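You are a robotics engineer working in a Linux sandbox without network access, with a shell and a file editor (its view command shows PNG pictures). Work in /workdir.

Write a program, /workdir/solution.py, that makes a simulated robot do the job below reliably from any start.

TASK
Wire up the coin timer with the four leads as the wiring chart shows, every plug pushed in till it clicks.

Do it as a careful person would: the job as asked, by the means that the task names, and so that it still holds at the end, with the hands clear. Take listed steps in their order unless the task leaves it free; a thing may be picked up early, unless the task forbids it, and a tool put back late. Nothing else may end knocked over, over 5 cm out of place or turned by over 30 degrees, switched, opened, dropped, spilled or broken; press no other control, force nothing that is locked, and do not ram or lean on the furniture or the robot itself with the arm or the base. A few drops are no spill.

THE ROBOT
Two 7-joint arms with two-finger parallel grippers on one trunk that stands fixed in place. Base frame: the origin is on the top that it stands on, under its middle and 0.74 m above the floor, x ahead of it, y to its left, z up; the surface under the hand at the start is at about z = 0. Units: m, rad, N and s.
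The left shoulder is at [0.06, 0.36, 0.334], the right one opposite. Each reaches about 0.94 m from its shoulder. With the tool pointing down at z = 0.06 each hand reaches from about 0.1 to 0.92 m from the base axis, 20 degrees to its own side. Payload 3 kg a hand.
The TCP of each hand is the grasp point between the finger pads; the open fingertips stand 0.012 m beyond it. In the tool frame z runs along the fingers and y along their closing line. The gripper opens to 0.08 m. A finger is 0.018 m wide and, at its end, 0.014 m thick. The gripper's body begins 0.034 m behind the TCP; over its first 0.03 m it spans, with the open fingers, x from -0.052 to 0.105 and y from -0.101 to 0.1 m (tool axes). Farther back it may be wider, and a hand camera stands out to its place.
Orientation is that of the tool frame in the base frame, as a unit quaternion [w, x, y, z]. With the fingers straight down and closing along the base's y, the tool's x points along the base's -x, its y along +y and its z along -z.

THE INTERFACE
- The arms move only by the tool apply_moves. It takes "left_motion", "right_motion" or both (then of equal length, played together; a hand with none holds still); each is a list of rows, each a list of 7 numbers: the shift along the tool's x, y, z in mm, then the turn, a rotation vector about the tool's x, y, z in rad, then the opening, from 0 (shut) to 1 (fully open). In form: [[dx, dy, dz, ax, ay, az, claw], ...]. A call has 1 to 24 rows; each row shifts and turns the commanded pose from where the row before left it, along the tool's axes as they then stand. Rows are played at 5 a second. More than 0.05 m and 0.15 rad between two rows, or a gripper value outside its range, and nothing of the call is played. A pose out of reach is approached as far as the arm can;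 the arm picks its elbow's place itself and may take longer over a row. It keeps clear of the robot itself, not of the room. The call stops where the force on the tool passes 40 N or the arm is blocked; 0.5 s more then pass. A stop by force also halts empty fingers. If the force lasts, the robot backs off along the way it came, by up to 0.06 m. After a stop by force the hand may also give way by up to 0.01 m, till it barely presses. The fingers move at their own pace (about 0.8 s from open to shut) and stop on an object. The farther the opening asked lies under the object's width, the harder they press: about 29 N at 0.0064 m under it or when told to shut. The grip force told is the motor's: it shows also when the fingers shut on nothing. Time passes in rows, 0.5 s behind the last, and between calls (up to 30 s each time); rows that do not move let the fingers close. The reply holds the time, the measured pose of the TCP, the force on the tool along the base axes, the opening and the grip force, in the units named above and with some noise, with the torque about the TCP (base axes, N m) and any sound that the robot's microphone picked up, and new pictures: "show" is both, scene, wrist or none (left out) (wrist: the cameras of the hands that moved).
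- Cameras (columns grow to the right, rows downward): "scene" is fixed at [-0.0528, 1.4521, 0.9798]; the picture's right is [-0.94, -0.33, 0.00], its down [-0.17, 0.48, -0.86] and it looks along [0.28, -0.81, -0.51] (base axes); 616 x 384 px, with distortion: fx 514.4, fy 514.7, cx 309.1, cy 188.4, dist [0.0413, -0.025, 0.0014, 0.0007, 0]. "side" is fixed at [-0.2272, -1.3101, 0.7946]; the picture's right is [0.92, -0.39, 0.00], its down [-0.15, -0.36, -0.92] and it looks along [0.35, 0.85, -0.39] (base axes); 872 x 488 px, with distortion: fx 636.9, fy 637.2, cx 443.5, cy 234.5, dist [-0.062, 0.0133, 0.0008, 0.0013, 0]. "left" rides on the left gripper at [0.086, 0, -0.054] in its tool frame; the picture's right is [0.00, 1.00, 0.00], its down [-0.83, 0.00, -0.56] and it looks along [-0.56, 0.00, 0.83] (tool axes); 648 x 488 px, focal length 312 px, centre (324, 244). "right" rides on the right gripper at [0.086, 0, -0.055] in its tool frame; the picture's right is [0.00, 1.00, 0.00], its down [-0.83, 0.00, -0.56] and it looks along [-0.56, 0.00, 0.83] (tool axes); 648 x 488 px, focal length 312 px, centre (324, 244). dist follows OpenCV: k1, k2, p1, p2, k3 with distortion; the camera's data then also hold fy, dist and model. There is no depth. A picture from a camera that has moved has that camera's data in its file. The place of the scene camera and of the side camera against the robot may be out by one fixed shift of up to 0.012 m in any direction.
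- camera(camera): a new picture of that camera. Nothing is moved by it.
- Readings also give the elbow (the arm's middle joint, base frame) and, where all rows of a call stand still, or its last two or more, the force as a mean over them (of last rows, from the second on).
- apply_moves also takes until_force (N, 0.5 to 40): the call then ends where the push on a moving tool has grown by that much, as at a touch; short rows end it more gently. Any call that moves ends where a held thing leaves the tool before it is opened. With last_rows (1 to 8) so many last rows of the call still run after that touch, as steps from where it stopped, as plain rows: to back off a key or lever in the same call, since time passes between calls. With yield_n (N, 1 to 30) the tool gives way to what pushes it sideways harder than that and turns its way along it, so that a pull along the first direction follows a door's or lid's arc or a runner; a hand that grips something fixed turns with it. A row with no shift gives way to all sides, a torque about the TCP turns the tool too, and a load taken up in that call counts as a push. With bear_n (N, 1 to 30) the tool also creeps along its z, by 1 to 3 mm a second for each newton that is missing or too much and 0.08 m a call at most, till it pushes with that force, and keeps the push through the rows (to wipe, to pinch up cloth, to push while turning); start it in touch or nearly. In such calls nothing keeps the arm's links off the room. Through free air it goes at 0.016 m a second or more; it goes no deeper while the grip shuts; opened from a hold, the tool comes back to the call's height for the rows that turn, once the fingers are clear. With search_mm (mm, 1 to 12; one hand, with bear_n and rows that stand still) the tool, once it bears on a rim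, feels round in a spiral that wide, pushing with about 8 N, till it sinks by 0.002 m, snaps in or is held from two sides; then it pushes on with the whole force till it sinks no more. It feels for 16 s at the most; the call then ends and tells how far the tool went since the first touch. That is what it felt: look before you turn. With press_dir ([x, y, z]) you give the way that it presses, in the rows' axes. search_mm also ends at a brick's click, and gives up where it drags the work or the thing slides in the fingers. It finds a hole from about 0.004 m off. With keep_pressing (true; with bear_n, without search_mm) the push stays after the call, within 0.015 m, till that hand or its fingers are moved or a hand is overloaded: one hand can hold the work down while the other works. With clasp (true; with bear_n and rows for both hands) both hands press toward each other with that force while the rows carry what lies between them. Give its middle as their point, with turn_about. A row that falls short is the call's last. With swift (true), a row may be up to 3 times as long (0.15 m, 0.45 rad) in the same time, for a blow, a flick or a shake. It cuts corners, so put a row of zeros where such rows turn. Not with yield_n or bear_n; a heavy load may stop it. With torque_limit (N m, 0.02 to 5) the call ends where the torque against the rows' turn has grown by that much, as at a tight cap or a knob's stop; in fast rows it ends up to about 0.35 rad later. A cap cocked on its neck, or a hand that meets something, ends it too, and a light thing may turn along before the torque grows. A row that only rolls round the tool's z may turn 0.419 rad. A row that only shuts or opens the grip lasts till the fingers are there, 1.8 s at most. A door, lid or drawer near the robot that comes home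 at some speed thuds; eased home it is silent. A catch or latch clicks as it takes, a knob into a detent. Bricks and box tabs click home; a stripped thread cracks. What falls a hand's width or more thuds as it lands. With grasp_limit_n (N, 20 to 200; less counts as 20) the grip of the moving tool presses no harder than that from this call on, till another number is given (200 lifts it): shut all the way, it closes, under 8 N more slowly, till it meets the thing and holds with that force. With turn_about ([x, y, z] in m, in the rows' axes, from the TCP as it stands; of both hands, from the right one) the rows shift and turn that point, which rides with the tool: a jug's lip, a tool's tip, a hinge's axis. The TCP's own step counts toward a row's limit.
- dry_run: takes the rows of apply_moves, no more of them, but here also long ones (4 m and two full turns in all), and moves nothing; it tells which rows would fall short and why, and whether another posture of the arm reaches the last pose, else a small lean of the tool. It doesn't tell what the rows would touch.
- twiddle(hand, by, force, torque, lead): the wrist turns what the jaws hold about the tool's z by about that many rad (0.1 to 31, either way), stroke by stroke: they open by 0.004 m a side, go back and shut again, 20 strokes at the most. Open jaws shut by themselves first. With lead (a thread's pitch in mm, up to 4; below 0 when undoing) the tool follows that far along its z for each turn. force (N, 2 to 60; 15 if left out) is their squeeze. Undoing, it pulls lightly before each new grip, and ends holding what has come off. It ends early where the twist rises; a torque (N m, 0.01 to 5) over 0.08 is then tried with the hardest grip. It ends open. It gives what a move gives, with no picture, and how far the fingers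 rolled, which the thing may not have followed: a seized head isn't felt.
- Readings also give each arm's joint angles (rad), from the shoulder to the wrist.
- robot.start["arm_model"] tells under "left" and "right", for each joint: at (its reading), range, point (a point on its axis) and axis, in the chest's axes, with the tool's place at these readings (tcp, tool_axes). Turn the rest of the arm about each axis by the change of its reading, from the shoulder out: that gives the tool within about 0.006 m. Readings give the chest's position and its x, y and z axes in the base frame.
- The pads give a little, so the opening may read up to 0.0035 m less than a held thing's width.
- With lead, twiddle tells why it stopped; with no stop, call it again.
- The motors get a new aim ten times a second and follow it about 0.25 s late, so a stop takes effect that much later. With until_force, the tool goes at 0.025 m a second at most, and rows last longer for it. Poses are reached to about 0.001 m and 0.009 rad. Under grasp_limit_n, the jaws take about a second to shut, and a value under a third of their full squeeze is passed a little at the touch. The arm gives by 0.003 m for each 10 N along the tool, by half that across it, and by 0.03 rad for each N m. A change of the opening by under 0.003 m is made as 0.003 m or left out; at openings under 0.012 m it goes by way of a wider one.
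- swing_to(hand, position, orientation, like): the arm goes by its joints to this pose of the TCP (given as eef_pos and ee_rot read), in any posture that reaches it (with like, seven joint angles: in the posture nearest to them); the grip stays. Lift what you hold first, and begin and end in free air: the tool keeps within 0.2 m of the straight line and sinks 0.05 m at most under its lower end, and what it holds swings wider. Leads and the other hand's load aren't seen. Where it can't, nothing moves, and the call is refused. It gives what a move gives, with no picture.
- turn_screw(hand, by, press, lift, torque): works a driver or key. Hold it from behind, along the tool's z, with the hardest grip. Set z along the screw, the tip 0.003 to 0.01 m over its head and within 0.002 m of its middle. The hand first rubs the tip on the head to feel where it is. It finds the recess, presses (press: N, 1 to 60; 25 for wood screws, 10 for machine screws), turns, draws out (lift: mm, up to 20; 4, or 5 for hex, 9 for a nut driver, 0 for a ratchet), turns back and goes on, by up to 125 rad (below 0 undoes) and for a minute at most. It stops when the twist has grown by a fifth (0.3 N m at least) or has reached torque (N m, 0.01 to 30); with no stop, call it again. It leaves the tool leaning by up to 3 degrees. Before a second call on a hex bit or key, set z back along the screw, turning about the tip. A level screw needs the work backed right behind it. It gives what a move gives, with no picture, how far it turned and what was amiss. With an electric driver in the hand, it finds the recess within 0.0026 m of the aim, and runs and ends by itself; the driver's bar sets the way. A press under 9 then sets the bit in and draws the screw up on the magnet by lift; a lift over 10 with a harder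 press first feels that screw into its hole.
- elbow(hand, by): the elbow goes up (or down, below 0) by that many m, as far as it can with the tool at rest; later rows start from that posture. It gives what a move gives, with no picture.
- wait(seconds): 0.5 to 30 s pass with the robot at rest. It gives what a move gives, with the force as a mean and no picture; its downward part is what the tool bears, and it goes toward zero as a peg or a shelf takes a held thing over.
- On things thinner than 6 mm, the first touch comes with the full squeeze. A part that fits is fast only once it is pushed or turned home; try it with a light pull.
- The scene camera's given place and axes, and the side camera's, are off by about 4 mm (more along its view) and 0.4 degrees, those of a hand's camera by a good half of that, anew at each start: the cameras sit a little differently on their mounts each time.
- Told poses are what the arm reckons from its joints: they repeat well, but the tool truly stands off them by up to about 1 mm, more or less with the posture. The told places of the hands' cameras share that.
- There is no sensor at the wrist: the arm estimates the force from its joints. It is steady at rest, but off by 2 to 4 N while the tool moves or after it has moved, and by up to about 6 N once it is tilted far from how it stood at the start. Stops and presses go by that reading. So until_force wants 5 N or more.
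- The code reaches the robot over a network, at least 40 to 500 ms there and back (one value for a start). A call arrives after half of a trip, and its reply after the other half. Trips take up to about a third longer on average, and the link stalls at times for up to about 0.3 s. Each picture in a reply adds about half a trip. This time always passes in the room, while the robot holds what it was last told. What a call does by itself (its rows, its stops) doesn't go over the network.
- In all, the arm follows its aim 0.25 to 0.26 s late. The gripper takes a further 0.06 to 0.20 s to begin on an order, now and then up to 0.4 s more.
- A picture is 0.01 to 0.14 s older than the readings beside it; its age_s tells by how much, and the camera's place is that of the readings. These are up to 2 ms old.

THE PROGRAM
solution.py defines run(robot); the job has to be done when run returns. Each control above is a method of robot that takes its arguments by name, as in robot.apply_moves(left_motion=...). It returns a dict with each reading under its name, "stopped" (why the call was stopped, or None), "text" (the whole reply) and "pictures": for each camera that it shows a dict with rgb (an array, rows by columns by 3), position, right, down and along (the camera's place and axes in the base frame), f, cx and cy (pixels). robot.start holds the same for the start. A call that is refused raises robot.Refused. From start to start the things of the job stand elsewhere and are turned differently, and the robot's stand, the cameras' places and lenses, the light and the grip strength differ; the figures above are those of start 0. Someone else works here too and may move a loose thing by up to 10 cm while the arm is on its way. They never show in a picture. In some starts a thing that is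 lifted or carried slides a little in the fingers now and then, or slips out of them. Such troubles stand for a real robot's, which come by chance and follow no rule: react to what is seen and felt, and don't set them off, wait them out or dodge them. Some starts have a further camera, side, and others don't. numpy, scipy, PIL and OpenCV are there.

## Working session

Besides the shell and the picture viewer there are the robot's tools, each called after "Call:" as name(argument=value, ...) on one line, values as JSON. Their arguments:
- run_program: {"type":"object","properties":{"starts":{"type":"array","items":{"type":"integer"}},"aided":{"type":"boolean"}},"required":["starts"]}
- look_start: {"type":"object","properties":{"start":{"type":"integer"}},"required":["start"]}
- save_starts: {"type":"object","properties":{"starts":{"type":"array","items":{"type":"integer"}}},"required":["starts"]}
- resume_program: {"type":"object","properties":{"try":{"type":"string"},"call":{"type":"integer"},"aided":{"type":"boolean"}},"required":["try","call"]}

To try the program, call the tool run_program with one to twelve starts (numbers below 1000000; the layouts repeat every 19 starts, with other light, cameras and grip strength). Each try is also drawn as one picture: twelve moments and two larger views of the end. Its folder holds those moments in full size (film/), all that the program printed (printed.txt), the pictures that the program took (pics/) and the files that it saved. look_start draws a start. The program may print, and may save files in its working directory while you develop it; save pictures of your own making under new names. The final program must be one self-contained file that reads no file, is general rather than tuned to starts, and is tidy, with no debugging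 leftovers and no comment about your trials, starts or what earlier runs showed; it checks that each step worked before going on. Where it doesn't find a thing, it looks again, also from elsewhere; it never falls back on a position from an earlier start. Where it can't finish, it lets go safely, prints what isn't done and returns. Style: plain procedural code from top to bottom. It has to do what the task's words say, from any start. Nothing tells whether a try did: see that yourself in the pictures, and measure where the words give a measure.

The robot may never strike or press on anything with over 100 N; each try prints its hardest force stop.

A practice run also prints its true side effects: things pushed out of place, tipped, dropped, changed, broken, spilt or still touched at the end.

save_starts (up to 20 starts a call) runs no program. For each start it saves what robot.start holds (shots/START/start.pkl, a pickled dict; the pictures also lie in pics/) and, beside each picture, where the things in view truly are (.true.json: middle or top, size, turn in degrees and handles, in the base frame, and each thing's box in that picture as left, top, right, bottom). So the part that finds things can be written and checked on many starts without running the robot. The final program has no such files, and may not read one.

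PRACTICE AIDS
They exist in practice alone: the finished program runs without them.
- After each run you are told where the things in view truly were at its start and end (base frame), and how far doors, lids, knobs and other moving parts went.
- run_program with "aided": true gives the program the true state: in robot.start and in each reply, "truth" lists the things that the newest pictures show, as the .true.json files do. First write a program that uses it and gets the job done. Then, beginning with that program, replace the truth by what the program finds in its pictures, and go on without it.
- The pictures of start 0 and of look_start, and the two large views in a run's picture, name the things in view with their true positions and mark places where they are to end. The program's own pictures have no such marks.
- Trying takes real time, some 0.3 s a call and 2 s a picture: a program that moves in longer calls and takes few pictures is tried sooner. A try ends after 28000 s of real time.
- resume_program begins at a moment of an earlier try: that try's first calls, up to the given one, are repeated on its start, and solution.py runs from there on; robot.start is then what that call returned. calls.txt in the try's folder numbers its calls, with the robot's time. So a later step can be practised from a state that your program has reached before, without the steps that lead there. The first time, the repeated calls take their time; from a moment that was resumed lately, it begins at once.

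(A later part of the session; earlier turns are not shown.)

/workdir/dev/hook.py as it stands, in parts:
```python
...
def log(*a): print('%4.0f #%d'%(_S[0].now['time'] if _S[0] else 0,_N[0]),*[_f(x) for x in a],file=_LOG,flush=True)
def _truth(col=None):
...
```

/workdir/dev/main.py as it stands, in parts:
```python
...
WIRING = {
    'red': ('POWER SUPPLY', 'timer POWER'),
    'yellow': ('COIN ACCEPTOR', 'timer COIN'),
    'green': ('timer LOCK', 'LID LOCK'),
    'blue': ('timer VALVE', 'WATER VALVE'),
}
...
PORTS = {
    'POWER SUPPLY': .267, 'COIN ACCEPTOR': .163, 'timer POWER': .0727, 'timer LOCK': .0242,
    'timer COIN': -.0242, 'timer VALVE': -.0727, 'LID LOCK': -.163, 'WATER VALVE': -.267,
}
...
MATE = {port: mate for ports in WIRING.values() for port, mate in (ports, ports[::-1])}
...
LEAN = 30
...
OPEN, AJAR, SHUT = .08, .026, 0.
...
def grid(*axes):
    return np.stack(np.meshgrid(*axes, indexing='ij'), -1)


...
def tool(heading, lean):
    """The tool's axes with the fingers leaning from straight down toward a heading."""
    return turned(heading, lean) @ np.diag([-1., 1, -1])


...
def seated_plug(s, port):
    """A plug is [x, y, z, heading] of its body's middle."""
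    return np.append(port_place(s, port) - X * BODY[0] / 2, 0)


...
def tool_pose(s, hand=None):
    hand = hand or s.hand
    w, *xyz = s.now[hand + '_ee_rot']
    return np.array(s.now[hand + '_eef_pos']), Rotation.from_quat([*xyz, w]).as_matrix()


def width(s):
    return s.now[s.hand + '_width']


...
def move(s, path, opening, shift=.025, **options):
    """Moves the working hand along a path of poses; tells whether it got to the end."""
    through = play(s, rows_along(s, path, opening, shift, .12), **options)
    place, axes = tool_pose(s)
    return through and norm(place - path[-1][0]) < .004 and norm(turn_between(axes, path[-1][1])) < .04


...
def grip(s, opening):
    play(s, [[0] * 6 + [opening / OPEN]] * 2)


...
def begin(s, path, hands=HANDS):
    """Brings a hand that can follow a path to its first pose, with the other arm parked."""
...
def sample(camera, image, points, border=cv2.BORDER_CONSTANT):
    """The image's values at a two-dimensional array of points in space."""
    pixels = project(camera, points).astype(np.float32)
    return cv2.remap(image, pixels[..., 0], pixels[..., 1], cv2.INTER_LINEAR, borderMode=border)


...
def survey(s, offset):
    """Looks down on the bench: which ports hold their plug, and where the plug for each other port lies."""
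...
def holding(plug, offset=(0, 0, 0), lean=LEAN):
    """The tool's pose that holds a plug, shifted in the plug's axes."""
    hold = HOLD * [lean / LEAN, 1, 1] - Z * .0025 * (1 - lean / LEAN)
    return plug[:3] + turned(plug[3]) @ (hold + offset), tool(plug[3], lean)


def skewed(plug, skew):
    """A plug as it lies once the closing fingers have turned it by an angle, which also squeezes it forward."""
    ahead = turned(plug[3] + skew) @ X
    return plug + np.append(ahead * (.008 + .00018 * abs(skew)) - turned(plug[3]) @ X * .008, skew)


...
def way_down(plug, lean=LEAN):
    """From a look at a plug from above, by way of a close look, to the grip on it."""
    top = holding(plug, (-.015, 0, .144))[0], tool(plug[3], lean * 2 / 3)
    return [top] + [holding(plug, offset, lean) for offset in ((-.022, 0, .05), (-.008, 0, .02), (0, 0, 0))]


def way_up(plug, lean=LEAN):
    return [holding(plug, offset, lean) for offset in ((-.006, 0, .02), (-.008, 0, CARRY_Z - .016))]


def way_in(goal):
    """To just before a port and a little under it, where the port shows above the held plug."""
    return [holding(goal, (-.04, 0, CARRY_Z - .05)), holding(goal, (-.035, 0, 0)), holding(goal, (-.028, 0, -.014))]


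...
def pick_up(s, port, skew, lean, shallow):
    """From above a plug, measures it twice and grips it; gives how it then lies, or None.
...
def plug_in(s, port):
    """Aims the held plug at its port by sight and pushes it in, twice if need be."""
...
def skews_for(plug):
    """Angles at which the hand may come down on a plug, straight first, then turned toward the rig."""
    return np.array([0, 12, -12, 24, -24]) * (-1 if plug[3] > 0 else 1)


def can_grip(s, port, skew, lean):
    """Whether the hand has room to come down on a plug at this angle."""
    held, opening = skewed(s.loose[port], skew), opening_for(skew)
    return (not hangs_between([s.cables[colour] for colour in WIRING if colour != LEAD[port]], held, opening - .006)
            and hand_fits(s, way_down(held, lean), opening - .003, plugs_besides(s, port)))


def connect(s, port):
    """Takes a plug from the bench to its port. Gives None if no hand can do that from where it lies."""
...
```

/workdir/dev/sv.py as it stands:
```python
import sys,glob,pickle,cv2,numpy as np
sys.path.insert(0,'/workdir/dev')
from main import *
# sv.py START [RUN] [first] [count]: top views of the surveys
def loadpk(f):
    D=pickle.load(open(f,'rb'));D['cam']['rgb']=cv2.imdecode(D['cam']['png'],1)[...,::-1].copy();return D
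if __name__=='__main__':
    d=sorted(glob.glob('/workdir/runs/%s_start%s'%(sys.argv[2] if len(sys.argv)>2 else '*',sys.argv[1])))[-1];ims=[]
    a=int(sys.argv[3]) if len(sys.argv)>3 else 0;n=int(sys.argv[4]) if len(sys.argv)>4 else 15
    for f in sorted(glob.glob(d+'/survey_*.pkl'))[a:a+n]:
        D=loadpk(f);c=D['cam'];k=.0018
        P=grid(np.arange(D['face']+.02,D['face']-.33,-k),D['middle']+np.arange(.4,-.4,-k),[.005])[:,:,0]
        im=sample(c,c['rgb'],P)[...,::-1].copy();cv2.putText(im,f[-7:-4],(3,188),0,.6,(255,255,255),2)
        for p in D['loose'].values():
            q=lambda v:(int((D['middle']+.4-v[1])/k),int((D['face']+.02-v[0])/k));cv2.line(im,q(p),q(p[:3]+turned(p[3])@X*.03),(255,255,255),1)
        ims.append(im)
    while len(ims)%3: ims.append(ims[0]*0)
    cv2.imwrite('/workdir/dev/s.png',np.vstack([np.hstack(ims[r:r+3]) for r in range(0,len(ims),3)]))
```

```bash
cd /workdir/dev; cat > exp2.py <<'E'

def _all(col):
    return [(t[1],t[2],t[3],t[4]) for t in _truth(col)]
def _look(s,tag,col):
    r=s.robot.camera(camera='scene');p=tool_pose(s)[0];log('   ',tag,'tcp',np.append(p,0),'z%.0f'%(p[2]*1e3),'w',width(s)*1e3,*_all(col))
    cv2.imwrite('look_%03d_%s.jpg'%(_N[0],tag),r['pictures']['scene']['rgb'][...,::-1])
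    if 'side' in s.robot.start['pictures']:
        r=s.robot.camera(camera='side');cv2.imwrite('side_%03d_%s.jpg'%(_N[0],tag),r['pictures']['side']['rgb'][...,::-1])
def _H(s,back,y,z,heading=0,lean=30): return np.array([s.face-back,s.middle+y,z]),tool(heading,lean)
def _drape(s,col):
    ports=WIRING[col];goal_port=[p for p in ports if p.startswith('timer')][0];outer=MATE[goal_port];goal=seated_plug(s,goal_port)
    others=np.concatenate([s.cables[c] for c in WIRING if c!=col])
    side=np.sign(PORTS[outer]-PORTS[goal_port])
    cands=[(b,PORTS[goal_port]+side*d) for b in (.07,.09,.11) for d in np.arange(.08,.22,.01)]
    def clear(c):
        d=others[:,:2]-[s.face-c[0],s.middle+c[1]];return min(np.hypot(np.maximum(np.abs(d[:,0])-.02,0),d[:,1]).min(),.04)-.03*abs(abs(c[1]-PORTS[goal_port])-.15)
    cands.sort(key=clear,reverse=True)
    held=sorted([p for p in ports if p in s.loose],key=lambda p:abs(s.loose[p][1]-s.middle))
    for port in held:
        plug=s.loose[port];mate=s.loose.get(MATE[port],plug)
        for skew in skews_for(plug):
            if can_grip(s,port,skew,LEAN): break
        else: continue
        tried=[]
        for b,y in cands:
            if any(abs(y-t)<.025 for t in tried): continue
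            tried.append(y)
            my=np.clip(mate[1]-s.middle,-.27,.17);mb=max(s.face-mate[0]-.03,.04)
            high=[_H(s,mb+.03,my,.3,0,20),_H(s,mb,my,.48,0,20),_H(s,b-.07,y,.48,0,20),_H(s,b-.07,y,.42,0,20),_H(s,b+.04,y,.35,0,20),_H(s,.17,(y+PORTS[goal_port])/2,.24,0,25),_H(s,.13,PORTS[goal_port],.15)]
            h=skewed(plug,skew)
            if begin(s,way_down(h)+way_up(h)+high+way_in(goal)+[holding(goal)]): break
        else: continue
        log('DRAPE',port,s.hand,'land',b*1e3,y*1e3,'clear',clear((b,y))*1e3)
        got=pick_up(s,port,skew,LEAN,False)
        if got is None: return False
        move(s,way_up(got),SHUT,.02,until_force=14)
        for k,pose in enumerate(high):
            move(s,[pose],SHUT,.015)
            if k in(1,2): _look(s,'q%d'%k,col);s.now=s.robot.wait(seconds=2)
            _look(s,'p%d'%k,col)
        if move(s,way_in(goal)[:1],SHUT,.02) and plug_in(s,goal_port): s.home.add(goal_port)
        grip(s,AJAR);return True
    log('no drape',col);return False
def _exp(s):
    for col in ('red','green','blue','yellow'):
        for _ in range(2):
            survey(s,np.zeros(3))
            if _drape(s,col): break
        survey(s,np.zeros(3));log('  mate',*_all(col))
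        for p in WIRING[col]:
            if p in s.loose and MATE[p] in s.home: connect(s,p)
    survey(s,np.zeros(3))
size_up_reach=lambda s:None
def lay_down(s,port):
    log('  laydown');p,a=tool_pose(s);move(s,[(p-X*.04,a),(np.array([p[0]-.06,p[1],.02]),a)],SHUT,.01,until_force=8);grip(s,AJAR)
wire_up=_exp
E
cat main.py hook.py exp2.py > ../solution.py; python -m py_compile ../solution.py
```

```text
(no output)
```

Call:
run_program(starts=[0,1,3,6,9,11], aided=true)

```text
start 0: the program ran to its end; ended at 330 s after 232 calls; force stops 0; side effects: none; picture: runs/020_start0/film.png
truly, at the start (base frame, m): green lead middle [0.263, 0.317, 0.003]; green plug middle [0.362, 0.394, 0.007], turned -81.0 degrees; green plug middle [0.382, 0.275, 0.007], turned -81.0 degrees; red lead middle [0.283, 0.088, 0.003]; red plug middle [0.398, 0.135, 0.007], turned -97.0 degrees; red plug middle [0.384, 0.016, 0.007], turned -97.0 degrees; blue lead middle [0.28, -0.008, 0.004]; blue plug middle [0.375, 0.071, 0.007], turned -79.0 degrees; blue plug middle [0.398, -0.047, 0.007], turned -79.0 degrees; yellow lead middle [0.26, -0.194, 0.003]; yellow plug middle [0.361, -0.12, 0.007], turned -83.0 degrees; yellow plug middle [0.377, -0.239, 0.007], turned -83.0 degrees; wiring chart middle [0.641, 0.073, 0.163], turned -87.0 degrees
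truly, at the end (base frame, m): green lead middle [0.264, 0.317, 0.003]; green plug middle [0.362, 0.394, 0.007], turned -81.0 degrees; green plug middle [0.383, 0.278, 0.007], turned -80.0 degrees; red lead middle [0.35, 0.282, 0.023]; red plug middle [0.426, 0.162, 0.041], turned -91.0 degrees; red plug middle [0.426, 0.355, 0.042], turned -61.0 degrees; blue lead middle [0.327, -0.077, 0.019]; blue plug middle [0.426, 0.018, 0.042], turned -90.0 degrees; blue plug middle [0.426, -0.175, 0.042], turned -90.0 degrees; yellow lead middle [0.258, -0.196, 0.003]; yellow plug middle [0.357, -0.121, 0.007], turned -79.0 degrees; yellow plug middle [0.377, -0.239, 0.007], turned -83.0 degrees; pine sprig middle [0.368, -0.764, 0.07], turned -90.0 degrees; wiring chart middle [0.641, 0.073, 0.163], turned -87.0 degrees; sprig stand middle [0.33, -0.8, 0.014], turned -90.0 degrees
All four leads are plugged in.

start 1: the program ran to its end; ended at 363 s after 210 calls; force stops 0; side effects: none; picture: runs/020_start1/film.png
truly, at the start (base frame, m): green lead middle [0.281, 0.301, 0.004]; green plug middle [0.407, 0.3, 0.007], turned -119.0 degrees; green plug middle [0.349, 0.195, 0.007], turned -119.0 degrees; red lead middle [0.27, 0.242, 0.003]; red plug middle [0.394, 0.248, 0.007], turned -116.0 degrees; red plug middle [0.341, 0.14, 0.007], turned -116.0 degrees; blue lead middle [0.26, 0.023, 0.003]; blue plug middle [0.368, 0.085, 0.007], turned -89.0 degrees; blue plug middle [0.37, -0.035, 0.007], turned -89.0 degrees; yellow lead middle [0.21, -0.127, 0.003]; yellow plug middle [0.336, -0.13, 0.007], turned -120.0 degrees; yellow plug middle [0.276, -0.234, 0.007], turned -120.0 degrees; wiring chart middle [0.627, 0.124, 0.163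], turned -92.0 degrees
truly, at the end (base frame, m): green lead middle [0.314, 0.054, 0.013]; green plug middle [0.385, 0.064, 0.007], turned -101.0 degrees; green plug middle [0.423, 0.111, 0.043], turned -80.0 degrees; red lead middle [0.279, 0.166, 0.008]; red plug middle [0.275, 0.3, 0.007], turned -28.0 degrees; red plug middle [0.426, 0.162, 0.041], turned -90.0 degrees; blue lead middle [0.285, -0.045, 0.023]; blue plug middle [0.336, -0.158, 0.007], turned 58.0 degrees; blue plug middle [0.426, 0.018, 0.043], turned -91.0 degrees; yellow lead middle [0.21, -0.127, 0.003]; yellow plug middle [0.336, -0.13, 0.007], turned -120.0 degrees; yellow plug middle [0.276, -0.234, 0.007], turned -120.0 degrees; pine sprig middle [0.368, -0.764, 0.07], turned -90.0 degrees; wiring chart middle [0.627, 0.124, 0.163], turned -92.0 degrees; sprig stand middle [0.33, -0.8, 0.014], turned -90.0 degrees
All four leads are plugged in.

start 3: the program ran to its end; ended at 363 s after 233 calls; force stops 0; side effects: none; picture: runs/020_start3/film.png
truly, at the start (base frame, m): green lead middle [0.259, 0.208, 0.003]; green plug middle [0.351, 0.292, 0.007], turned -76.0 degrees; green plug middle [0.382, 0.176, 0.007], turned -77.0 degrees; red lead middle [0.229, 0.168, 0.004]; red plug middle [0.337, 0.231, 0.007], turned -89.0 degrees; red plug middle [0.339, 0.111, 0.007], turned -89.0 degrees; blue lead middle [0.285, -0.01, 0.003]; blue plug middle [0.377, 0.072, 0.007], turned -80.0 degrees; blue plug middle [0.405, -0.045, 0.007], turned -77.0 degrees; yellow lead middle [0.256, -0.016, 0.004]; yellow plug middle [0.377, 0.0, 0.007], turned -115.0 degrees; yellow plug middle [0.339, -0.117, 0.007], turned -113.0 degrees; wiring chart middle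 [0.641, 0.117, 0.163], turned -89.0 degrees; tall bamboo middle [0.365, -0.33, 0.099], turned -55.0 degrees; desk bell middle [0.89, -0.06, 0.031], turned -90.0 degrees; short bamboo middle [0.365, -0.385, 0.069], turned -140.0 degrees
truly, at the end (base frame, m): green lead middle [0.299, 0.062, 0.012]; green plug middle [0.428, 0.114, 0.042], turned -91.0 degrees; green plug middle [0.339, -0.084, 0.007], turned -160.0 degrees; red lead middle [0.315, 0.105, 0.011]; red plug middle [0.369, 0.159, 0.007], turned -60.0 degrees; red plug middle [0.426, 0.162, 0.042], turned -89.0 degrees; blue lead middle [0.327, -0.076, 0.02]; blue plug middle [0.426, 0.018, 0.042], turned -90.0 degrees; blue plug middle [0.426, -0.175, 0.042], turned -90.0 degrees; yellow lead middle [0.266, -0.038, 0.003]; yellow plug middle [0.366, -0.088, 0.007], turned -141.0 degrees; yellow plug middle [0.339, -0.118, 0.007], turned -111.0 degrees; pine sprig middle [0.368, -0.764, 0.07], turned -90.0 degrees; wiring chart middle [0.641, 0.117, 0.163], turned -89.0 degrees; sprig stand middle [0.33, -0.8, 0.014], turned -90.0 degrees
All four leads are plugged in.

start 6: the program ran to its end; ended at 439 s after 237 calls; force stops 0; side effects: none; picture: runs/020_start6/film.png
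truly, at the start (base frame, m): green lead middle [0.305, 0.389, 0.003]; green plug middle [0.422, 0.435, 0.007], turned -97.0 degrees; green plug middle [0.407, 0.316, 0.007], turned -97.0 degrees; red lead middle [0.294, 0.191, 0.003]; red plug middle [0.387, 0.274, 0.007], turned -77.0 degrees; red plug middle [0.413, 0.157, 0.007], turned -77.0 degrees; blue lead middle [0.237, 0.071, 0.003]; blue plug middle [0.36, 0.089, 0.007], turned -111.0 degrees; blue plug middle [0.318, -0.023, 0.007], turned -111.0 degrees; yellow lead middle [0.146, -0.181, 0.003]; yellow plug middle [0.233, -0.09, 0.007], turned -72.0 degrees; yellow plug middle [0.27, -0.204, 0.007], turned -72.0 degrees; wiring chart middle [0.632, 0.175, 0.163], turned -94.0 degrees; tall bamboo middle [0.365, -0.33, 0.099], turned -55.0 degrees; desk bell middle [0.89, -0.06, 0.031], turned -90.0 degrees; short bamboo middle [0.365, -0.385, 0.069], turned -140.0 degrees
truly, at the end (base frame, m): green lead middle [0.326, 0.016, 0.035]; green plug middle [0.427, -0.071, 0.043], turned 87.0 degrees; green plug middle [0.428, 0.114, 0.043], turned -89.0 degrees; red lead middle [0.327, 0.258, 0.02]; red plug middle [0.426, 0.355, 0.043], turned -90.0 degrees; red plug middle [0.426, 0.162, 0.042], turned -90.0 degrees; blue lead middle [0.328, -0.087, 0.022]; blue plug middle [0.426, -0.175, 0.042], turned 90.0 degrees; blue plug middle [0.426, 0.018, 0.042], turned -90.0 degrees; yellow lead middle [0.146, -0.181, 0.003]; yellow plug middle [0.233, -0.09, 0.007], turned -72.0 degrees; yellow plug middle [0.27, -0.204, 0.007], turned -72.0 degrees; pine sprig middle [0.368, -0.764, 0.07], turned -90.0 degrees; wiring chart middle [0.632, 0.175, 0.163], turned -94.0 degrees; sprig stand middle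 [0.33, -0.8, 0.014], turned -90.0 degrees
All four leads are plugged in.

start 9: the program ran to its end; ended at 218 s after 142 calls; force stops 0; side effects: none; picture: runs/020_start9/film.png
truly, at the start (base frame, m): green lead middle [0.275, 0.253, 0.003]; green plug middle [0.388, 0.313, 0.007], turned -90.0 degrees; green plug middle [0.383, 0.193, 0.007], turned -93.0 degrees; red lead middle [0.283, 0.22, 0.004]; red plug middle [0.393, 0.28, 0.007], turned -90.0 degrees; red plug middle [0.391, 0.16, 0.007], turned -91.0 degrees; blue lead middle [0.214, 0.075, 0.003]; blue plug middle [0.337, 0.09, 0.007], turned -112.0 degrees; blue plug middle [0.292, -0.021, 0.007], turned -112.0 degrees; yellow lead middle [0.287, -0.212, 0.003]; yellow plug middle [0.383, -0.132, 0.007], turned -79.0 degrees; yellow plug middle [0.407, -0.249, 0.007], turned -79.0 degrees; wiring chart middle [0.648, 0.072, 0.163], turned -92.0 degrees; tall bamboo middle [0.365, -0.33, 0.099], turned -55.0 degrees
truly, at the end (base frame, m): green lead middle [0.326, 0.012, 0.027]; green plug middle [0.428, -0.072, 0.042], turned 90.0 degrees; green plug middle [0.428, 0.114, 0.042], turned -90.0 degrees; red lead middle [0.279, 0.225, 0.003]; red plug middle [0.384, 0.277, 0.007], turned -95.0 degrees; red plug middle [0.392, 0.161, 0.007], turned -97.0 degrees; blue lead middle [0.214, 0.075, 0.003]; blue plug middle [0.337, 0.09, 0.007], turned -112.0 degrees; blue plug middle [0.292, -0.021, 0.007], turned -112.0 degrees; yellow lead middle [0.287, -0.212, 0.003]; yellow plug middle [0.383, -0.132, 0.007], turned -79.0 degrees; yellow plug middle [0.407, -0.249, 0.007], turned -79.0 degrees; pine sprig middle [0.368, -0.764, 0.07], turned -90.0 degrees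; wiring chart middle [0.648, 0.072, 0.163], turned -92.0 degrees; sprig stand middle [0.33, -0.8, 0.014], turned -90.0 degrees
All four leads are plugged in.

start 11: the program ran to its end; ended at 293 s after 158 calls; force stops 0; side effects: none; picture: runs/020_start11/film.png
truly, at the start (base frame, m): green lead middle [0.286, 0.225, 0.003]; green plug middle [0.38, 0.309, 0.007], turned -76.0 degrees; green plug middle [0.407, 0.192, 0.007], turned -77.0 degrees; red lead middle [0.254, 0.174, 0.004]; red plug middle [0.36, 0.248, 0.007], turned -80.0 degrees; red plug middle [0.363, 0.133, 0.007], turned -80.0 degrees; blue lead middle [0.247, 0.031, 0.003]; blue plug middle [0.369, 0.056, 0.007], turned -107.0 degrees; blue plug middle [0.334, -0.058, 0.007], turned -107.0 degrees; yellow lead middle [0.202, -0.16, 0.003]; yellow plug middle [0.316, -0.108, 0.007], turned -94.0 degrees; yellow plug middle [0.309, -0.227, 0.007], turned -94.0 degrees; wiring chart middle [0.624, 0.003, 0.163], turned -91.0 degrees; tall bamboo middle [0.365, -0.33, 0.099], turned -55.0 degrees; desk bell middle [0.89, -0.06, 0.031], turned -90.0 degrees
truly, at the end (base frame, m): green lead middle [0.286, 0.225, 0.003]; green plug middle [0.38, 0.309, 0.007], turned -76.0 degrees; green plug middle [0.408, 0.192, 0.007], turned -76.0 degrees; red lead middle [0.325, 0.262, 0.018]; red plug middle [0.426, 0.355, 0.042], turned -90.0 degrees; red plug middle [0.424, 0.162, 0.041], turned -90.0 degrees; blue lead middle [0.195, -0.031, 0.005]; blue plug middle [0.253, -0.072, 0.01], turned -168.0 degrees; blue plug middle [0.284, -0.127, 0.007], turned -119.0 degrees; yellow lead middle [0.202, -0.16, 0.003]; yellow plug middle [0.316, -0.108, 0.007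], turned -94.0 degrees; yellow plug middle [0.309, -0.227, 0.007], turned -94.0 degrees; wiring chart middle [0.624, 0.003, 0.163], turned -91.0 degrees; chestnut jelly bar middle [0.29, 0.74, 0.012], turned -95.0 degrees
All four leads are plugged in.
```

```bash
cd /workdir/runs; for k in 0 6; do echo == $k; grep -v "^.*SURVEY\|odd\|q1\|q2\|!dry" 020_start$k/log.txt | cut -c1-200; done
```

```text
== 0
  21 #14 rig 440.5 90.5 [2.9 -3.0 0.3] [-0.4 0.4 2.6]
  36 #23 DRAPE rL right land 70 153 clear 18.7
  45 #28   pick rL r sk0 l30 [43 45 -7] w 15 err [0.7 0.2 0.0] 0
  53 #31     p0 tcp [69 -75 0] z299 w 15 ([59 -76 0] z288 80 22) ([56 -89 -99] z12 70 31)
  59 #37     p1 tcp [39 -74 0] z481 w 15 ([29 -74 0] z470 85 18) ([25 -92 -165] z106 15 50)
  65 #43     p2 tcp [1 153 0] z480 w 15 ([-10 153 1] z470 85 18) ([84 134 -169] z104 5 48)
  67 #46     p3 tcp [1 153 0] z420 w 15 ([-10 152 0] z409 85 18) ([45 139 -168] z41 7 49)
  70 #49     p4 tcp [110 152 0] z350 w 15 ([99 152 0] z340 85 18) ([130 147 -159] z17 45 48)
  72 #52     p5 tcp [170 113 0] z241 w 15 ([158 112 0] z231 89 14) ([142 146 -97] z8 90 16)
  74 #55     p6 tcp [129 72 0] z150 w 15 ([117 72 0] z142 95 18) ([140 142 68] z8 90 16)
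  80 #61   ! apply  row 4 (right hand): FORCE  (0.9 0.4 1)
  81 #62   ! apply srch row 5 (right hand): it sank and bears again, or is held from two sides : [0.0072, -0.0001, 0.0018] heard: snap (-0.5 0.1 0.8)
  85 #62   push True [-1.1 0.1 -0.4] ih (2.69 0.172) true [-0.4 -0.3 0.6] 95 0 port [0.0 -1.3 -0.5] 0.417 F [-0.5 0.1 0.8]
  92 #67   mate ([16 71 0] z41 92 16) ([138 148 171] z8 90 16)
 105 #75   pick rL r sk0 l30 sh [138 148 55] w 13.3 err [-0.2 0.3 -1.0] -116
 125 #84   push True [1.4 0.1 -0.6] ih (1.66 -1.94) true [-1.9 -1.1 -1.5] 90 58 port [0.0 -2.7 -0.5] 0.468 F [-5.7 2.2 -0.7]
 144 #96 DRAPE gR right land 110 -95.8 clear 39.1
 148 #99   pick gR r sk0 l30 sh None w 26.2 (g [61 184 9] z7 90 14)
 158 #106 DRAPE gR right land 110 -95.8 clear 39.1
 167 #111   pick gR r sk0 l30 sh [62 184 9] w 15 err [-0.2 0.3 -0.0] 0
 167 #112   ! apply  row 5 (right hand): the held thing left the tool  (1.4 0.7 0.9)
 173 #114     p0 tcp [79 170 0] z301 w 0 ([81 303 9] z7 90 14) ([60 187 10] z7 90 14)
 179 #120     p1 tcp [49 170 0] z479 w 0 ([81 303 9] z7 90 14) ([60 187 10] z7 90 14)
 186 #126     p2 tcp [41 -96 0] z480 w 0 ([81 303 9] z7 90 14) ([60 187 10] z7 90 14)
 188 #129     p3 tcp [40 -96 0] z420 w 0 ([81 303 9] z7 90 14) ([60 187 10] z7 90 14)
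 191 #132     p4 tcp [150 -95 0] z351 w 0 ([81 303 9] z7 90 14) ([60 187 10] z7 90 14)
 193 #135     p5 tcp [171 -36 0] z240 w 0 ([81 303 9] z7 90 14) ([60 187 10] z7 90 14)
 196 #138     p6 tcp [130 24 0] z149 w 0 ([81 303 9] z7 90 14) ([60 187 10] z7 90 14)
 200 #142   ih None true [-19.0 162.6 -21.2] 90 10 w 0
 207 #147   mate ([81 303 9] z7 90 14) ([60 187 10] z7 90 14)
 225 #157 DRAPE bL left land 90 -273 clear 38.5
 234 #162   pick bL l sk0 l30 [62 -30 3] w 15 err [-0.1 0.3 0.0] 0
 241 #165     p0 tcp [70 -140 0] z302 w 15 ([60 -141 0] z289 83 19) ([33 -154 -90] z14 62 36)
 247 #171     p1 tcp [40 -140 0] z479 w 15 ([29 -141 0] z467 82 20) ([73 -157 -168] z102 8 49)
 252 #177     p2 tcp [20 -273 0] z480 w 15 ([10 -273 0] z467 82 20) ([36 -265 -170] z102 10 49)
 254 #180     p3 tcp [20 -273 0] z420 w 15 ([10 -273 0] z408 82 20) ([30 -266 -169] z43 11 49)
 256 #183     p4 tcp [129 -272 0] z350 w 15 ([119 -273 0] z337 82 20) ([162 -272 -149] z18 44 49)
 259 #186     p5 tcp [170 -172 0] z240 w 15 ([159 -173 0] z229 88 16) ([168 -257 -92] z8 90 16)
 262 #189     p6 tcp [130 -72 0] z150 w 15 ([117 -72 0] z140 92 16) ([159 -249 -46] z8 90 15)
 273 #198   push True [-1.9 -0.5 0.8] ih (-0.444 -0.804) true [0.5 -0.7 0.2] 93 0 port [0.0 1.0 -1.0] 0.602 F [-6.5 -0.5 1.0]
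 280 #203   mate ([16 -73 0] z42 90 14) ([159 -249 -48] z7 90 14)
 298 #213   pick bR l sk0 l30 sh [158 -250 -48] w 15 err [1.2 0.9 -0.0] 0
 315 #221   push True [-0.3 -0.5 0.8] ih (-2.1 -2.1) true [-0.7 0.6 -2.1] 90 0 port [0.0 1.8 -0.8] 0.77 F [-6.2 -1.9 0.6]
 322 #226 no drape yellow
 325 #228 no drape yellow
 328 #230   mate ([86 -212 11] z7 90 14) ([66 -330 7] z7 90 14)
 330 #232 END real 1.05e+03 cpu 20.5 
== 6
  24 #14 rig 439.5 90.5 [-1.4 -2.0 0.2] [-4.6 -0.3 -0.4]
  35 #19 DRAPE rR right land 110 183 clear 38.8
  45 #24   pick rR r sk0 l30 [28 66 12] w 15.1 err [0.1 -0.2 0.0] -1
  53 #27     p0 tcp [70 170 0] z300 w 15.1 ([51 201 101] z14 59 38) ([60 170 0] z290 81 22)
  62 #33     p1 tcp [40 170 0] z480 w 15.1 ([40 193 166] z107 13 50) ([29 169 0] z469 80 21)
  68 #39     p2 tcp [39 182 0] z480 w 15.1 ([47 173 170] z104 11 49) ([29 182 0] z469 80 22)
  70 #42     p3 tcp [40 184 0] z420 w 15.1 ([72 176 172] z43 7 48) ([29 183 0] z409 80 22)
  74 #45     p4 tcp [150 183 0] z351 w 15.1 ([203 193 165] z19 39 49) ([139 182 0] z339 80 22)
  78 #48     p5 tcp [170 128 0] z239 w 15.1 ([209 181 128] z8 90 16) ([159 127 0] z229 86 17)
  81 #51     p6 tcp [129 73 0] z150 w 15.1 ([199 173 51] z8 90 17) ([117 72 0] z142 90 15)
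  89 #57   ! apply  row 4 (right hand): FORCE  (-3.4 -0.1 4.2)
  90 #58   ! apply srch row 5 (right hand): it sank and bears again, or is held from two sides : [0.008, 0.0, 0.001] heard: snap (-1.2 2.2 -0.2)
  94 #58   push True [-0.5 0.2 1.0] ih (1.16 0.796) true [-0.2 0.6 1.1] 91 0 port [0.0 -1.3 -0.5] 0.558 F [-1.2 2.2 -0.2]
 102 #63   mate ([197 177 55] z7 90 14) ([15 71 0] z42 89 15)
 118 #73   swing failed right [0.2,0.9,1.2,2.0,-1.4,0.9,1.2] [-2.4,-0.5,-2.6,2.1,-0.9,0.4,1.0]
 130 #80   pick rL r sk12 l30 [197 180 68] w 15.1 err [0.0 -0.6 0.0] 1
 146 #85   ! apply  row 5 (right hand): FORCE  (1 2.7 -1.4)
 148 #86   ! apply srch row 5 (right hand): it sank and bears again, or is held from two sides : [0.0095, -0.0005, 0.0029] heard: snap (-2.7 2.1 -0.8)
 152 #86   push True [1.4 0.2 1.2] ih (1.84 -0.324) true [-1.6 0.3 -0.4] 90 1 port [0.0 -2.5 -0.5] 0.493 F [-2.7 2.1 -0.8]
 165 #93 DRAPE gR right land 70 -166 clear 38.8
 176 #98   pick gR r sk0 l30 [36 226 -7] w 15.1 err [-0.2 -0.2 0.0] 0
 184 #101     p0 tcp [71 169 0] z301 w 15.1 ([58 280 137] z13 73 31) ([59 169 1] z289 81 22)
 192 #107     p1 tcp [40 170 0] z479 w 15.1 ([69 210 166] z101 10 53) ([28 170 0] z467 81 22)
 203 #113     p2 tcp [-1 -166 0] z479 w 15.1 ([51 -165 171] z99 3 51) ([-14 -165 1] z467 80 22)
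 205 #116     p3 tcp [-0 -165 0] z420 w 15.1 ([71 -181 172] z43 1 50) ([-13 -165 1] z408 80 22)
 209 #119     p4 tcp [111 -166 0] z350 w 15.1 ([91 -180 149] z20 52 47) ([97 -166 1] z338 80 23)
 213 #122     p5 tcp [170 -70 0] z240 w 15.1 ([105 -171 108] z8 90 16) ([156 -70 1] z229 86 18)
 217 #125     p6 tcp [129 24 0] z150 w 15.1 ([96 -160 135] z10 90 20) ([115 23 1] z141 91 14)
 225 #131   ! apply  row 6 (right hand): FORCE  (-4 1.7 -1.6)
 227 #132   ! apply srch row 5 (right hand): it sank and bears again, or is held from two sides : [0.009, 0.0003, 0.0002] heard: snap (0.8 -0.1 -2.6)
 230 #132   push True [-1.7 0.6 0.3] ih (0.834 1.04) true [1.4 0.3 0.9] 91 0 port [0.0 -1.3 0.3] 0.397 F [0.8 -0.1 -2.6]
 238 #137   mate ([93 -156 141] z7 90 14) ([15 23 0] z42 90 14)
 254 #145   pick gR r sk0 l30 [99 -152 -38] w 15.1 err [-7.1 0.4 0.0] -179
 264 #150   ! apply  row 4 (right hand): FORCE  (0.2 2.2 2.2)
 266 #151   ! apply srch row 5 (right hand): it sank and bears again, or is held from two sides : [0.0092, 0.0, 0.0013] heard: snap (-2.8 1.1 -0.3)
 270 #151   push True [-1.1 0.0 1.7] ih (0.5 0.5) true [6.8 0.5 -0.1] 90 -180 port [0.0 0.3 -0.3] 0.536 F [-2.8 1.1 -0.3]
 278 #156   hangs [76 2 2]
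 278 #156   hangs [79 -7 -46]
 284 #159 DRAPE bR right land 70 -223 clear 40
 294 #164   pick bR r sk0 l30 sh [123 -113 -21] w 15.1 err [-0.4 -0.2 -0.0] 0
 302 #167     p0 tcp [81 0 0] z300 w 15.1 ([53 52 133] z11 75 27) ([69 -0 -1] z285 81 21)
 310 #173     p1 tcp [50 -1 0] z479 w 15.1 ([114 -18 175] z96 1 47) ([39 -1 -1] z465 81 21)
 319 #179     p2 tcp [1 -222 0] z480 w 15.1 ([44 -189 169] z97 8 49) ([-10 -221 -1] z465 81 21)
 322 #182     p3 tcp [0 -223 0] z419 w 15.1 ([60 -212 173] z37 4 47) ([-11 -222 -1] z405 81 21)
 326 #185     p4 tcp [110 -223 0] z350 w 15.1 ([71 -218 158] z17 46 48) ([98 -222 -1] z335 81 21)
 329 #188     p5 tcp [169 -147 0] z241 w 15.1 ([88 -215 119] z8 90 16) ([157 -147 -1] z227 86 18)
 333 #191     p6 tcp [131 -73 0] z150 w 15.1 ([87 -213 139] z8 90 16) ([117 -73 -1] z138 91 15)
 341 #197   ! apply  row 5 (right hand): FORCE  (-0.6 2.7 -1.4)
 342 #198   ! apply srch row 5 (right hand): it sank and bears again, or is held from two sides : [0.008, -0.0001, 0.0016] heard: snap (-1.6 1.4 0.3)
 346 #198   push True [-1.0 0.2 2.1] ih (-1.24 -1.6) true [0.2 0.2 -2.7] 91 -1 port [0.0 0.0 -0.8] 0.789 F [-1.6 1.4 0.3]
 354 #203   mate ([81 -196 161] z7 90 14) ([15 -73 0] z42 90 14)
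 386 #217   pick bR l sk0 l30 [84 -195 -19] w 15.1 err [-2.8 -0.5 0.0] 180
 398 #222   ! apply  row 5 (left hand): FORCE  (-2.4 1.2 1.3)
 400 #223   ! apply srch  : [0.0034, 0.0015, 0.0031] (-8.5 4.5 2.1)
 422 #226   push True [-0.9 0.6 0.6] ih (0.9 0.9) true [3.5 0.2 0.0] 90 -179 port [0.0 1.0 -0.5] 0.437 F [-7.4 0.7 0.0]
 426 #228   move short [2.8 3.2 -0.9] 0.00826
 430 #231 no drape yellow
 433 #233 no drape yellow
 436 #235   mate ([209 -181 18] z7 90 14) ([172 -295 18] z7 90 14)
 438 #237 END real 1.25e+03 cpu 16.9 
```

```bash
cd /workdir/dev; python - <<'E'
import glob,cv2,numpy as np
fs=sorted(glob.glob('/workdir/runs/020_start6/look_*_p*.jpg'));print(len(fs),len(glob.glob('/workdir/runs/020_start*/side_*')))
ims=[cv2.resize(cv2.imread(f)[20:340,170:450],None,fx=.8,fy=.8) for f in fs]
while len(ims)%7: ims.append(ims[0]*0)
cv2.imwrite('s.png',np.vstack([np.hstack(ims[r:r+7]) for r in range(0,len(ims),7)]))
E
```

```text
21 135
```

View /workdir/dev/s.png

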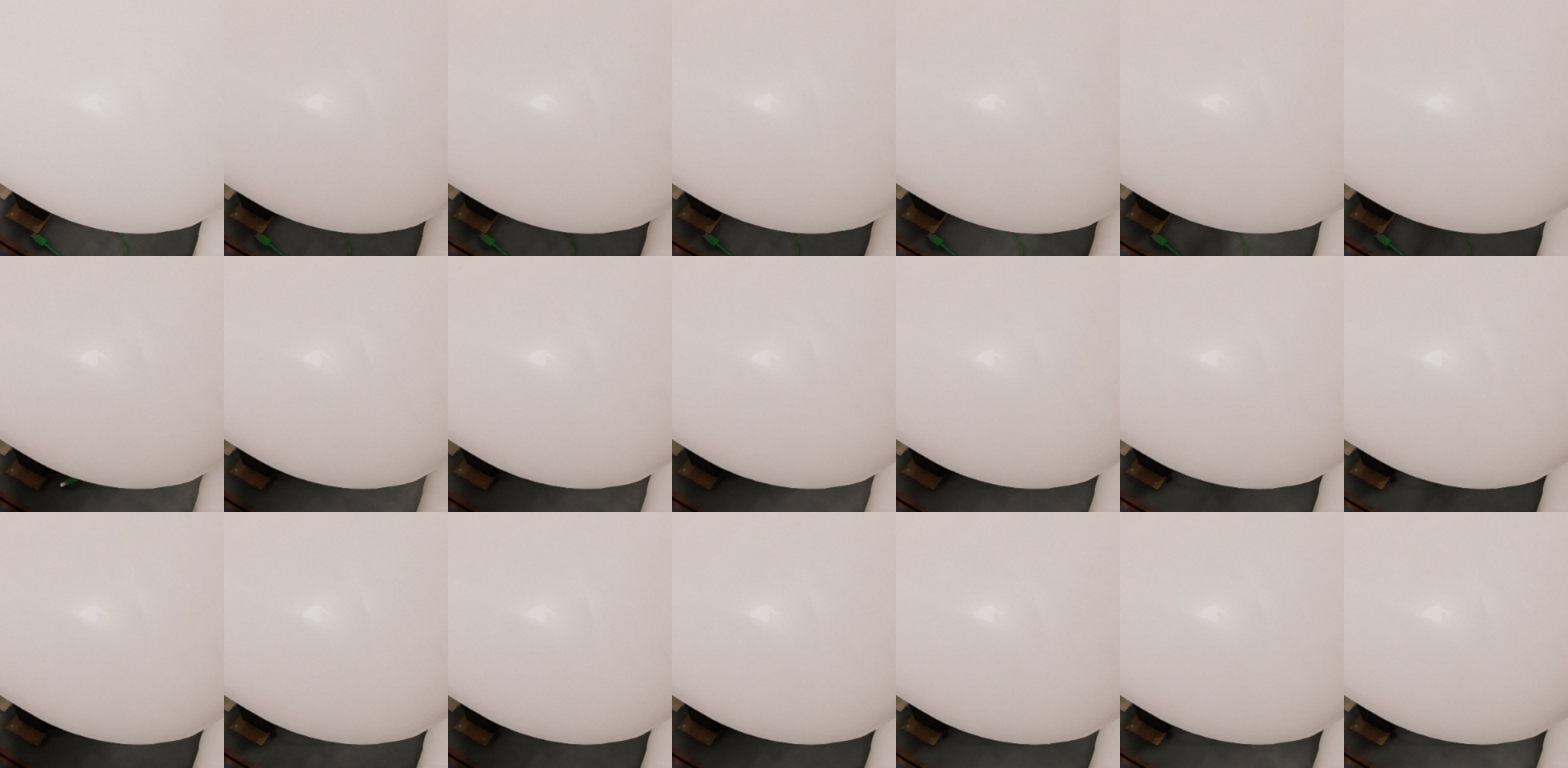

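```bash
cd /workdir/dev; python - <<'E'
import glob,cv2,numpy as np
from sv import *
ims=[]
for k in (0,1,3,6,9,11):
    fs=sorted(glob.glob('/workdir/runs/020_start%d/survey_*.pkl'%k));last=None;row=[]
    for f in fs:
        D=loadpk(f);c=D['cam'];kk=.0021
        key=(len(D['home']),tuple(np.round(np.concatenate([v[:2] for v in D['loose'].values()])/.02)))
        if key==last: continue
        last=key
        P=grid(np.arange(D['face']+.02,D['face']-.33,-kk),D['middle']+np.arange(.38,-.38,-kk),[.005])[:,:,0]
        im=sample(c,c['rgb'],P)[...,::-1].copy();cv2.putText(im,'%d:%s'%(k,f[-7:-4]),(3,160),0,.5,(255,255,255),1);row.append(im)
    ims+=row[1:]
print(len(ims))
while len(ims)%4: ims.append(ims[0]*0)
cv2.imwrite('s.png',np.vstack([np.hstack(ims[r:r+4]) for r in range(0,len(ims),4)]))
E
cd ../runs; for k in 1 3 9 11; do echo == $k; grep "DRAPE\|mate\|pick\|push\|p3\|p4\|p6\|left the\|no drape" 020_start$k/log.txt | sed 's/ih .*//; s/ err.*//' | cut -c9-150; done
```

```text
28
== 1
 DRAPE rR right land 110 183 clear 38.8
   pick rR r sk0 l30 [99 50 -26] w 15.2
     p3 tcp [40 182 0] z420 w 15.2 ([79 168 171] z43 6 48) ([31 182 -1] z409 80 22)
     p4 tcp [149 182 0] z350 w 15.2 ([214 201 168] z19 40 47) ([140 182 0] z339 80 22)
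     p6 tcp [130 73 0] z150 w 15.2 ([215 190 160] z10 82 22) ([118 73 0] z142 94 17)
   push True [-0.9 -0.7 -0.5] 
   mate ([215 190 160] z10 82 22) ([16 72 0] z41 93 16)
   pick rL r sk12 l30 sh [219 194 84] w 15.2
 DRAPE gR right land 70 -65.8 clear 38.2
   pick gR r sk0 l30 [91 98 -17] w 15.2
4     p3 tcp [-0 -66 0] z420 w 15.2 ([36 -65 172] z43 6 52) ([-10 -65 1] z409 80 22)
7     p4 tcp [111 -66 0] z350 w 15.2 ([129 -37 175] z21 47 49) ([102 -65 0] z339 80 22)
3     p6 tcp [130 23 0] z150 w 15.2 ([137 -20 -50] z8 90 16) ([119 24 1] z141 90 15)
0   push True [0.2 -0.6 0.2] 
5   mate ([132 -22 -129] z9 92 18) ([16 24 0] z42 89 15)
3   pick gR r sk0 l30 sh [134 -24 -38] w 12.9
3 DRAPE bR right land 70 -283 clear 38.2
8   pick bR r sk0 l30 [71 -125 1] w 15.2
6     p3 tcp [0 -283 0] z421 w 15.2 ([54 -273 170] z46 4 48) ([-11 -282 0] z410 80 21)
9     p4 tcp [111 -283 0] z350 w 15.2 ([104 -276 159] z17 45 48) ([100 -283 0] z339 80 23)
5     p6 tcp [129 -73 0] z151 w 15.2 ([117 -264 128] z8 90 16) ([117 -72 0] z142 92 16)
2   push True [-1.0 0.5 1.5] 
7   mate ([103 -249 148] z7 90 14) ([16 -72 -1] z43 88 15)
3 no drape yellow
6 no drape yellow
8   mate ([107 -219 -30] z7 90 14) ([167 -323 -30] z7 90 14)
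== 3
 DRAPE rR right land 70 153 clear 32.7
   pick rR r sk0 l30 [102 22 1] w 15
     p3 tcp [0 153 0] z420 w 15 ([32 166 169] z45 8 49) ([-13 153 1] z409 80 22)
     p4 tcp [110 153 0] z350 w 15 ([146 158 154] z18 41 49) ([97 153 0] z338 80 22)
     p6 tcp [129 73 0] z150 w 15 ([154 142 17] z10 90 21) ([114 73 1] z142 90 15)
   push True [-1.2 0.3 1.8] 
   mate ([146 160 25] z7 90 14) ([13 73 0] z42 89 15)
   pick rL r sk0 l30 None w 26 (r [146 160 25] z7 90 14)
 DRAPE gL right land 110 -116 clear 21.8
   pick gL r sk0 l30 [89 203 14] w 15
1     p3 tcp [40 -115 0] z420 w 15 ([29 -115 0] z408 80 22) ([100 -2 -154] z114 18 53)
4     p4 tcp [150 -117 0] z350 w 15 ([140 -117 0] z339 80 23) ([100 -2 -154] z114 18 54)
0     p6 tcp [130 24 0] z150 w 15 ([118 24 1] z140 90 14) ([67 -26 -100] z22 90 16)
7   push True [1.7 0.1 1.4] 
2   mate ([13 25 0] z42 89 15) ([71 -22 -22] z26 99 28)
0   pick gR r sk24 l30 sh [63 -21 -7] w 13
7   push False [-11.5 -1.1 -4.9] 
5   push False [-11.5 -1.1 -4.1] 
2 DRAPE bL left land 70 -273 clear 38.5
7   pick bL l sk0 l30 sh [63 -15 11] w 15
5     p3 tcp [1 -273 0] z420 w 15 ([-11 -273 0] z407 80 22) ([48 -278 -172] z43 6 48)
8     p4 tcp [110 -273 0] z351 w 15 ([98 -273 1] z337 80 22) ([129 -258 -150] z17 45 48)
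4     p6 tcp [130 -73 0] z149 w 15 ([116 -73 0] z137 90 14) ([132 -237 -34] z8 90 15)
3   push True [-0.4 -0.0 1.0] 
8   mate ([13 -71 0] z42 90 14) ([131 -236 -34] z7 90 14)
6   pick bR l sk0 l30 [132 -236 -35] w 15.1
2   push True [0.4 -0.1 0.9] 
7 no drape yellow
9 no drape yellow
1   mate ([74 -174 -51] z7 90 14) ([102 -205 -21] z7 90 14)
== 9
 DRAPE rR right land 70 173 clear 38.5
   pick rR r sk0 l30 sh None w 26.2 (r [49 70 -1] z7 90 14)
 DRAPE rR right land 110 173 clear 38.5
   pick rR r sk0 l30 sh None w 26.2 (r [49 70 -1] z7 90 14)
   mate ([47 189 0] z7 90 14) ([49 70 -1] z7 90 14)
 DRAPE gR right land 70 -136 clear 39.7
   pick gR r sk0 l30 sh [58 104 -1] w 14.5
     p3 tcp [0 -135 0] z420 w 14.5 ([51 -129 170] z37 4 52) ([-11 -136 0] z402 80 23)
     p4 tcp [110 -136 0] z350 w 14.5 ([80 -127 172] z18 56 45) ([98 -137 0] z332 80 22)
     p6 tcp [130 24 0] z150 w 14.5 ([93 -121 132] z8 90 16) ([116 23 0] z135 90 14)
   push True [-1.5 0.1 1.2] 
   mate ([83 -104 154] z7 90 14) ([14 23 0] z42 90 14)
   pick gR r sk0 l30 [89 -101 -26] w 15
3   push True [-0.4 0.0 0.8] 
7 DRAPE bR left land 70 -283 clear 38.2
0   pick bR l sk0 l30 None w 26.4 (b [148 -111 -22] z7 90 14)
7 DRAPE bR left land 70 -283 clear 38.2
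0   pick bR l sk0 l30 None w 26.4 (b [148 -111 -22] z7 90 14)
4   mate ([103 0 -22] z7 90 14) ([148 -111 -22] z7 90 14)
6 no drape yellow
8 no drape yellow
0   mate ([59 -223 11] z7 90 14) ([35 -340 11] z7 90 14)
== 11
 DRAPE rR right land 70 163 clear 38.2
   pick rR r sk0 l30 [78 43 10] w 15.1
     p3 tcp [0 163 0] z420 w 15.1 ([56 170 171] z44 3 48) ([-11 163 0] z409 80 22)
     p4 tcp [110 163 0] z350 w 15.1 ([104 171 160] z17 45 48) ([99 163 0] z338 80 22)
     p6 tcp [130 73 0] z150 w 15.1 ([116 148 8] z7 90 14) ([116 73 0] z141 90 14)
   push True [-0.1 -0.4 1.2] 
   mate ([114 153 2] z7 90 14) ([14 71 0] z42 89 15)
   pick rL r sk0 l30 [116 154 4] w 15.1
   push True [-1.0 -0.4 -0.2] 
 DRAPE gR right land 70 -85.8 clear 38.8
   pick gR r sk0 l30 sh None w 25.9 (g [34 100 13] z7 90 14)
 DRAPE gR right land 70 -85.8 clear 38.8
2   pick gR r sk0 l30 sh None w 26.1 (g [33 100 13] z7 90 14)
6   mate ([61 217 14] z7 90 14) ([33 100 14] z7 90 14)
1 DRAPE bL right land 70 -243 clear 39.4
6   pick bL r sk0 l30 [71 -33 -17] w 15.1
4     p3 tcp [-0 -243 0] z420 w 15.1 ([-11 -243 0] z409 79 22) ([19 -252 -168] z45 9 49)
7     p4 tcp [110 -243 0] z349 w 15.1 ([100 -243 0] z338 80 22) ([135 -253 -155] z18 44 48)
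3     p6 tcp [139 -186 0] z280 w 15.1 ([128 -186 0] z269 83 19) ([141 -245 -123] z11 75 27)
0   mate ([186 -162 -78] z10 78 24) ([156 -217 -29] z7 89 15)
2 no drape yellow
4 no drape yellow
6   mate ([125 -199 -4] z7 90 14) ([132 -318 -4] z7 90 14)
```

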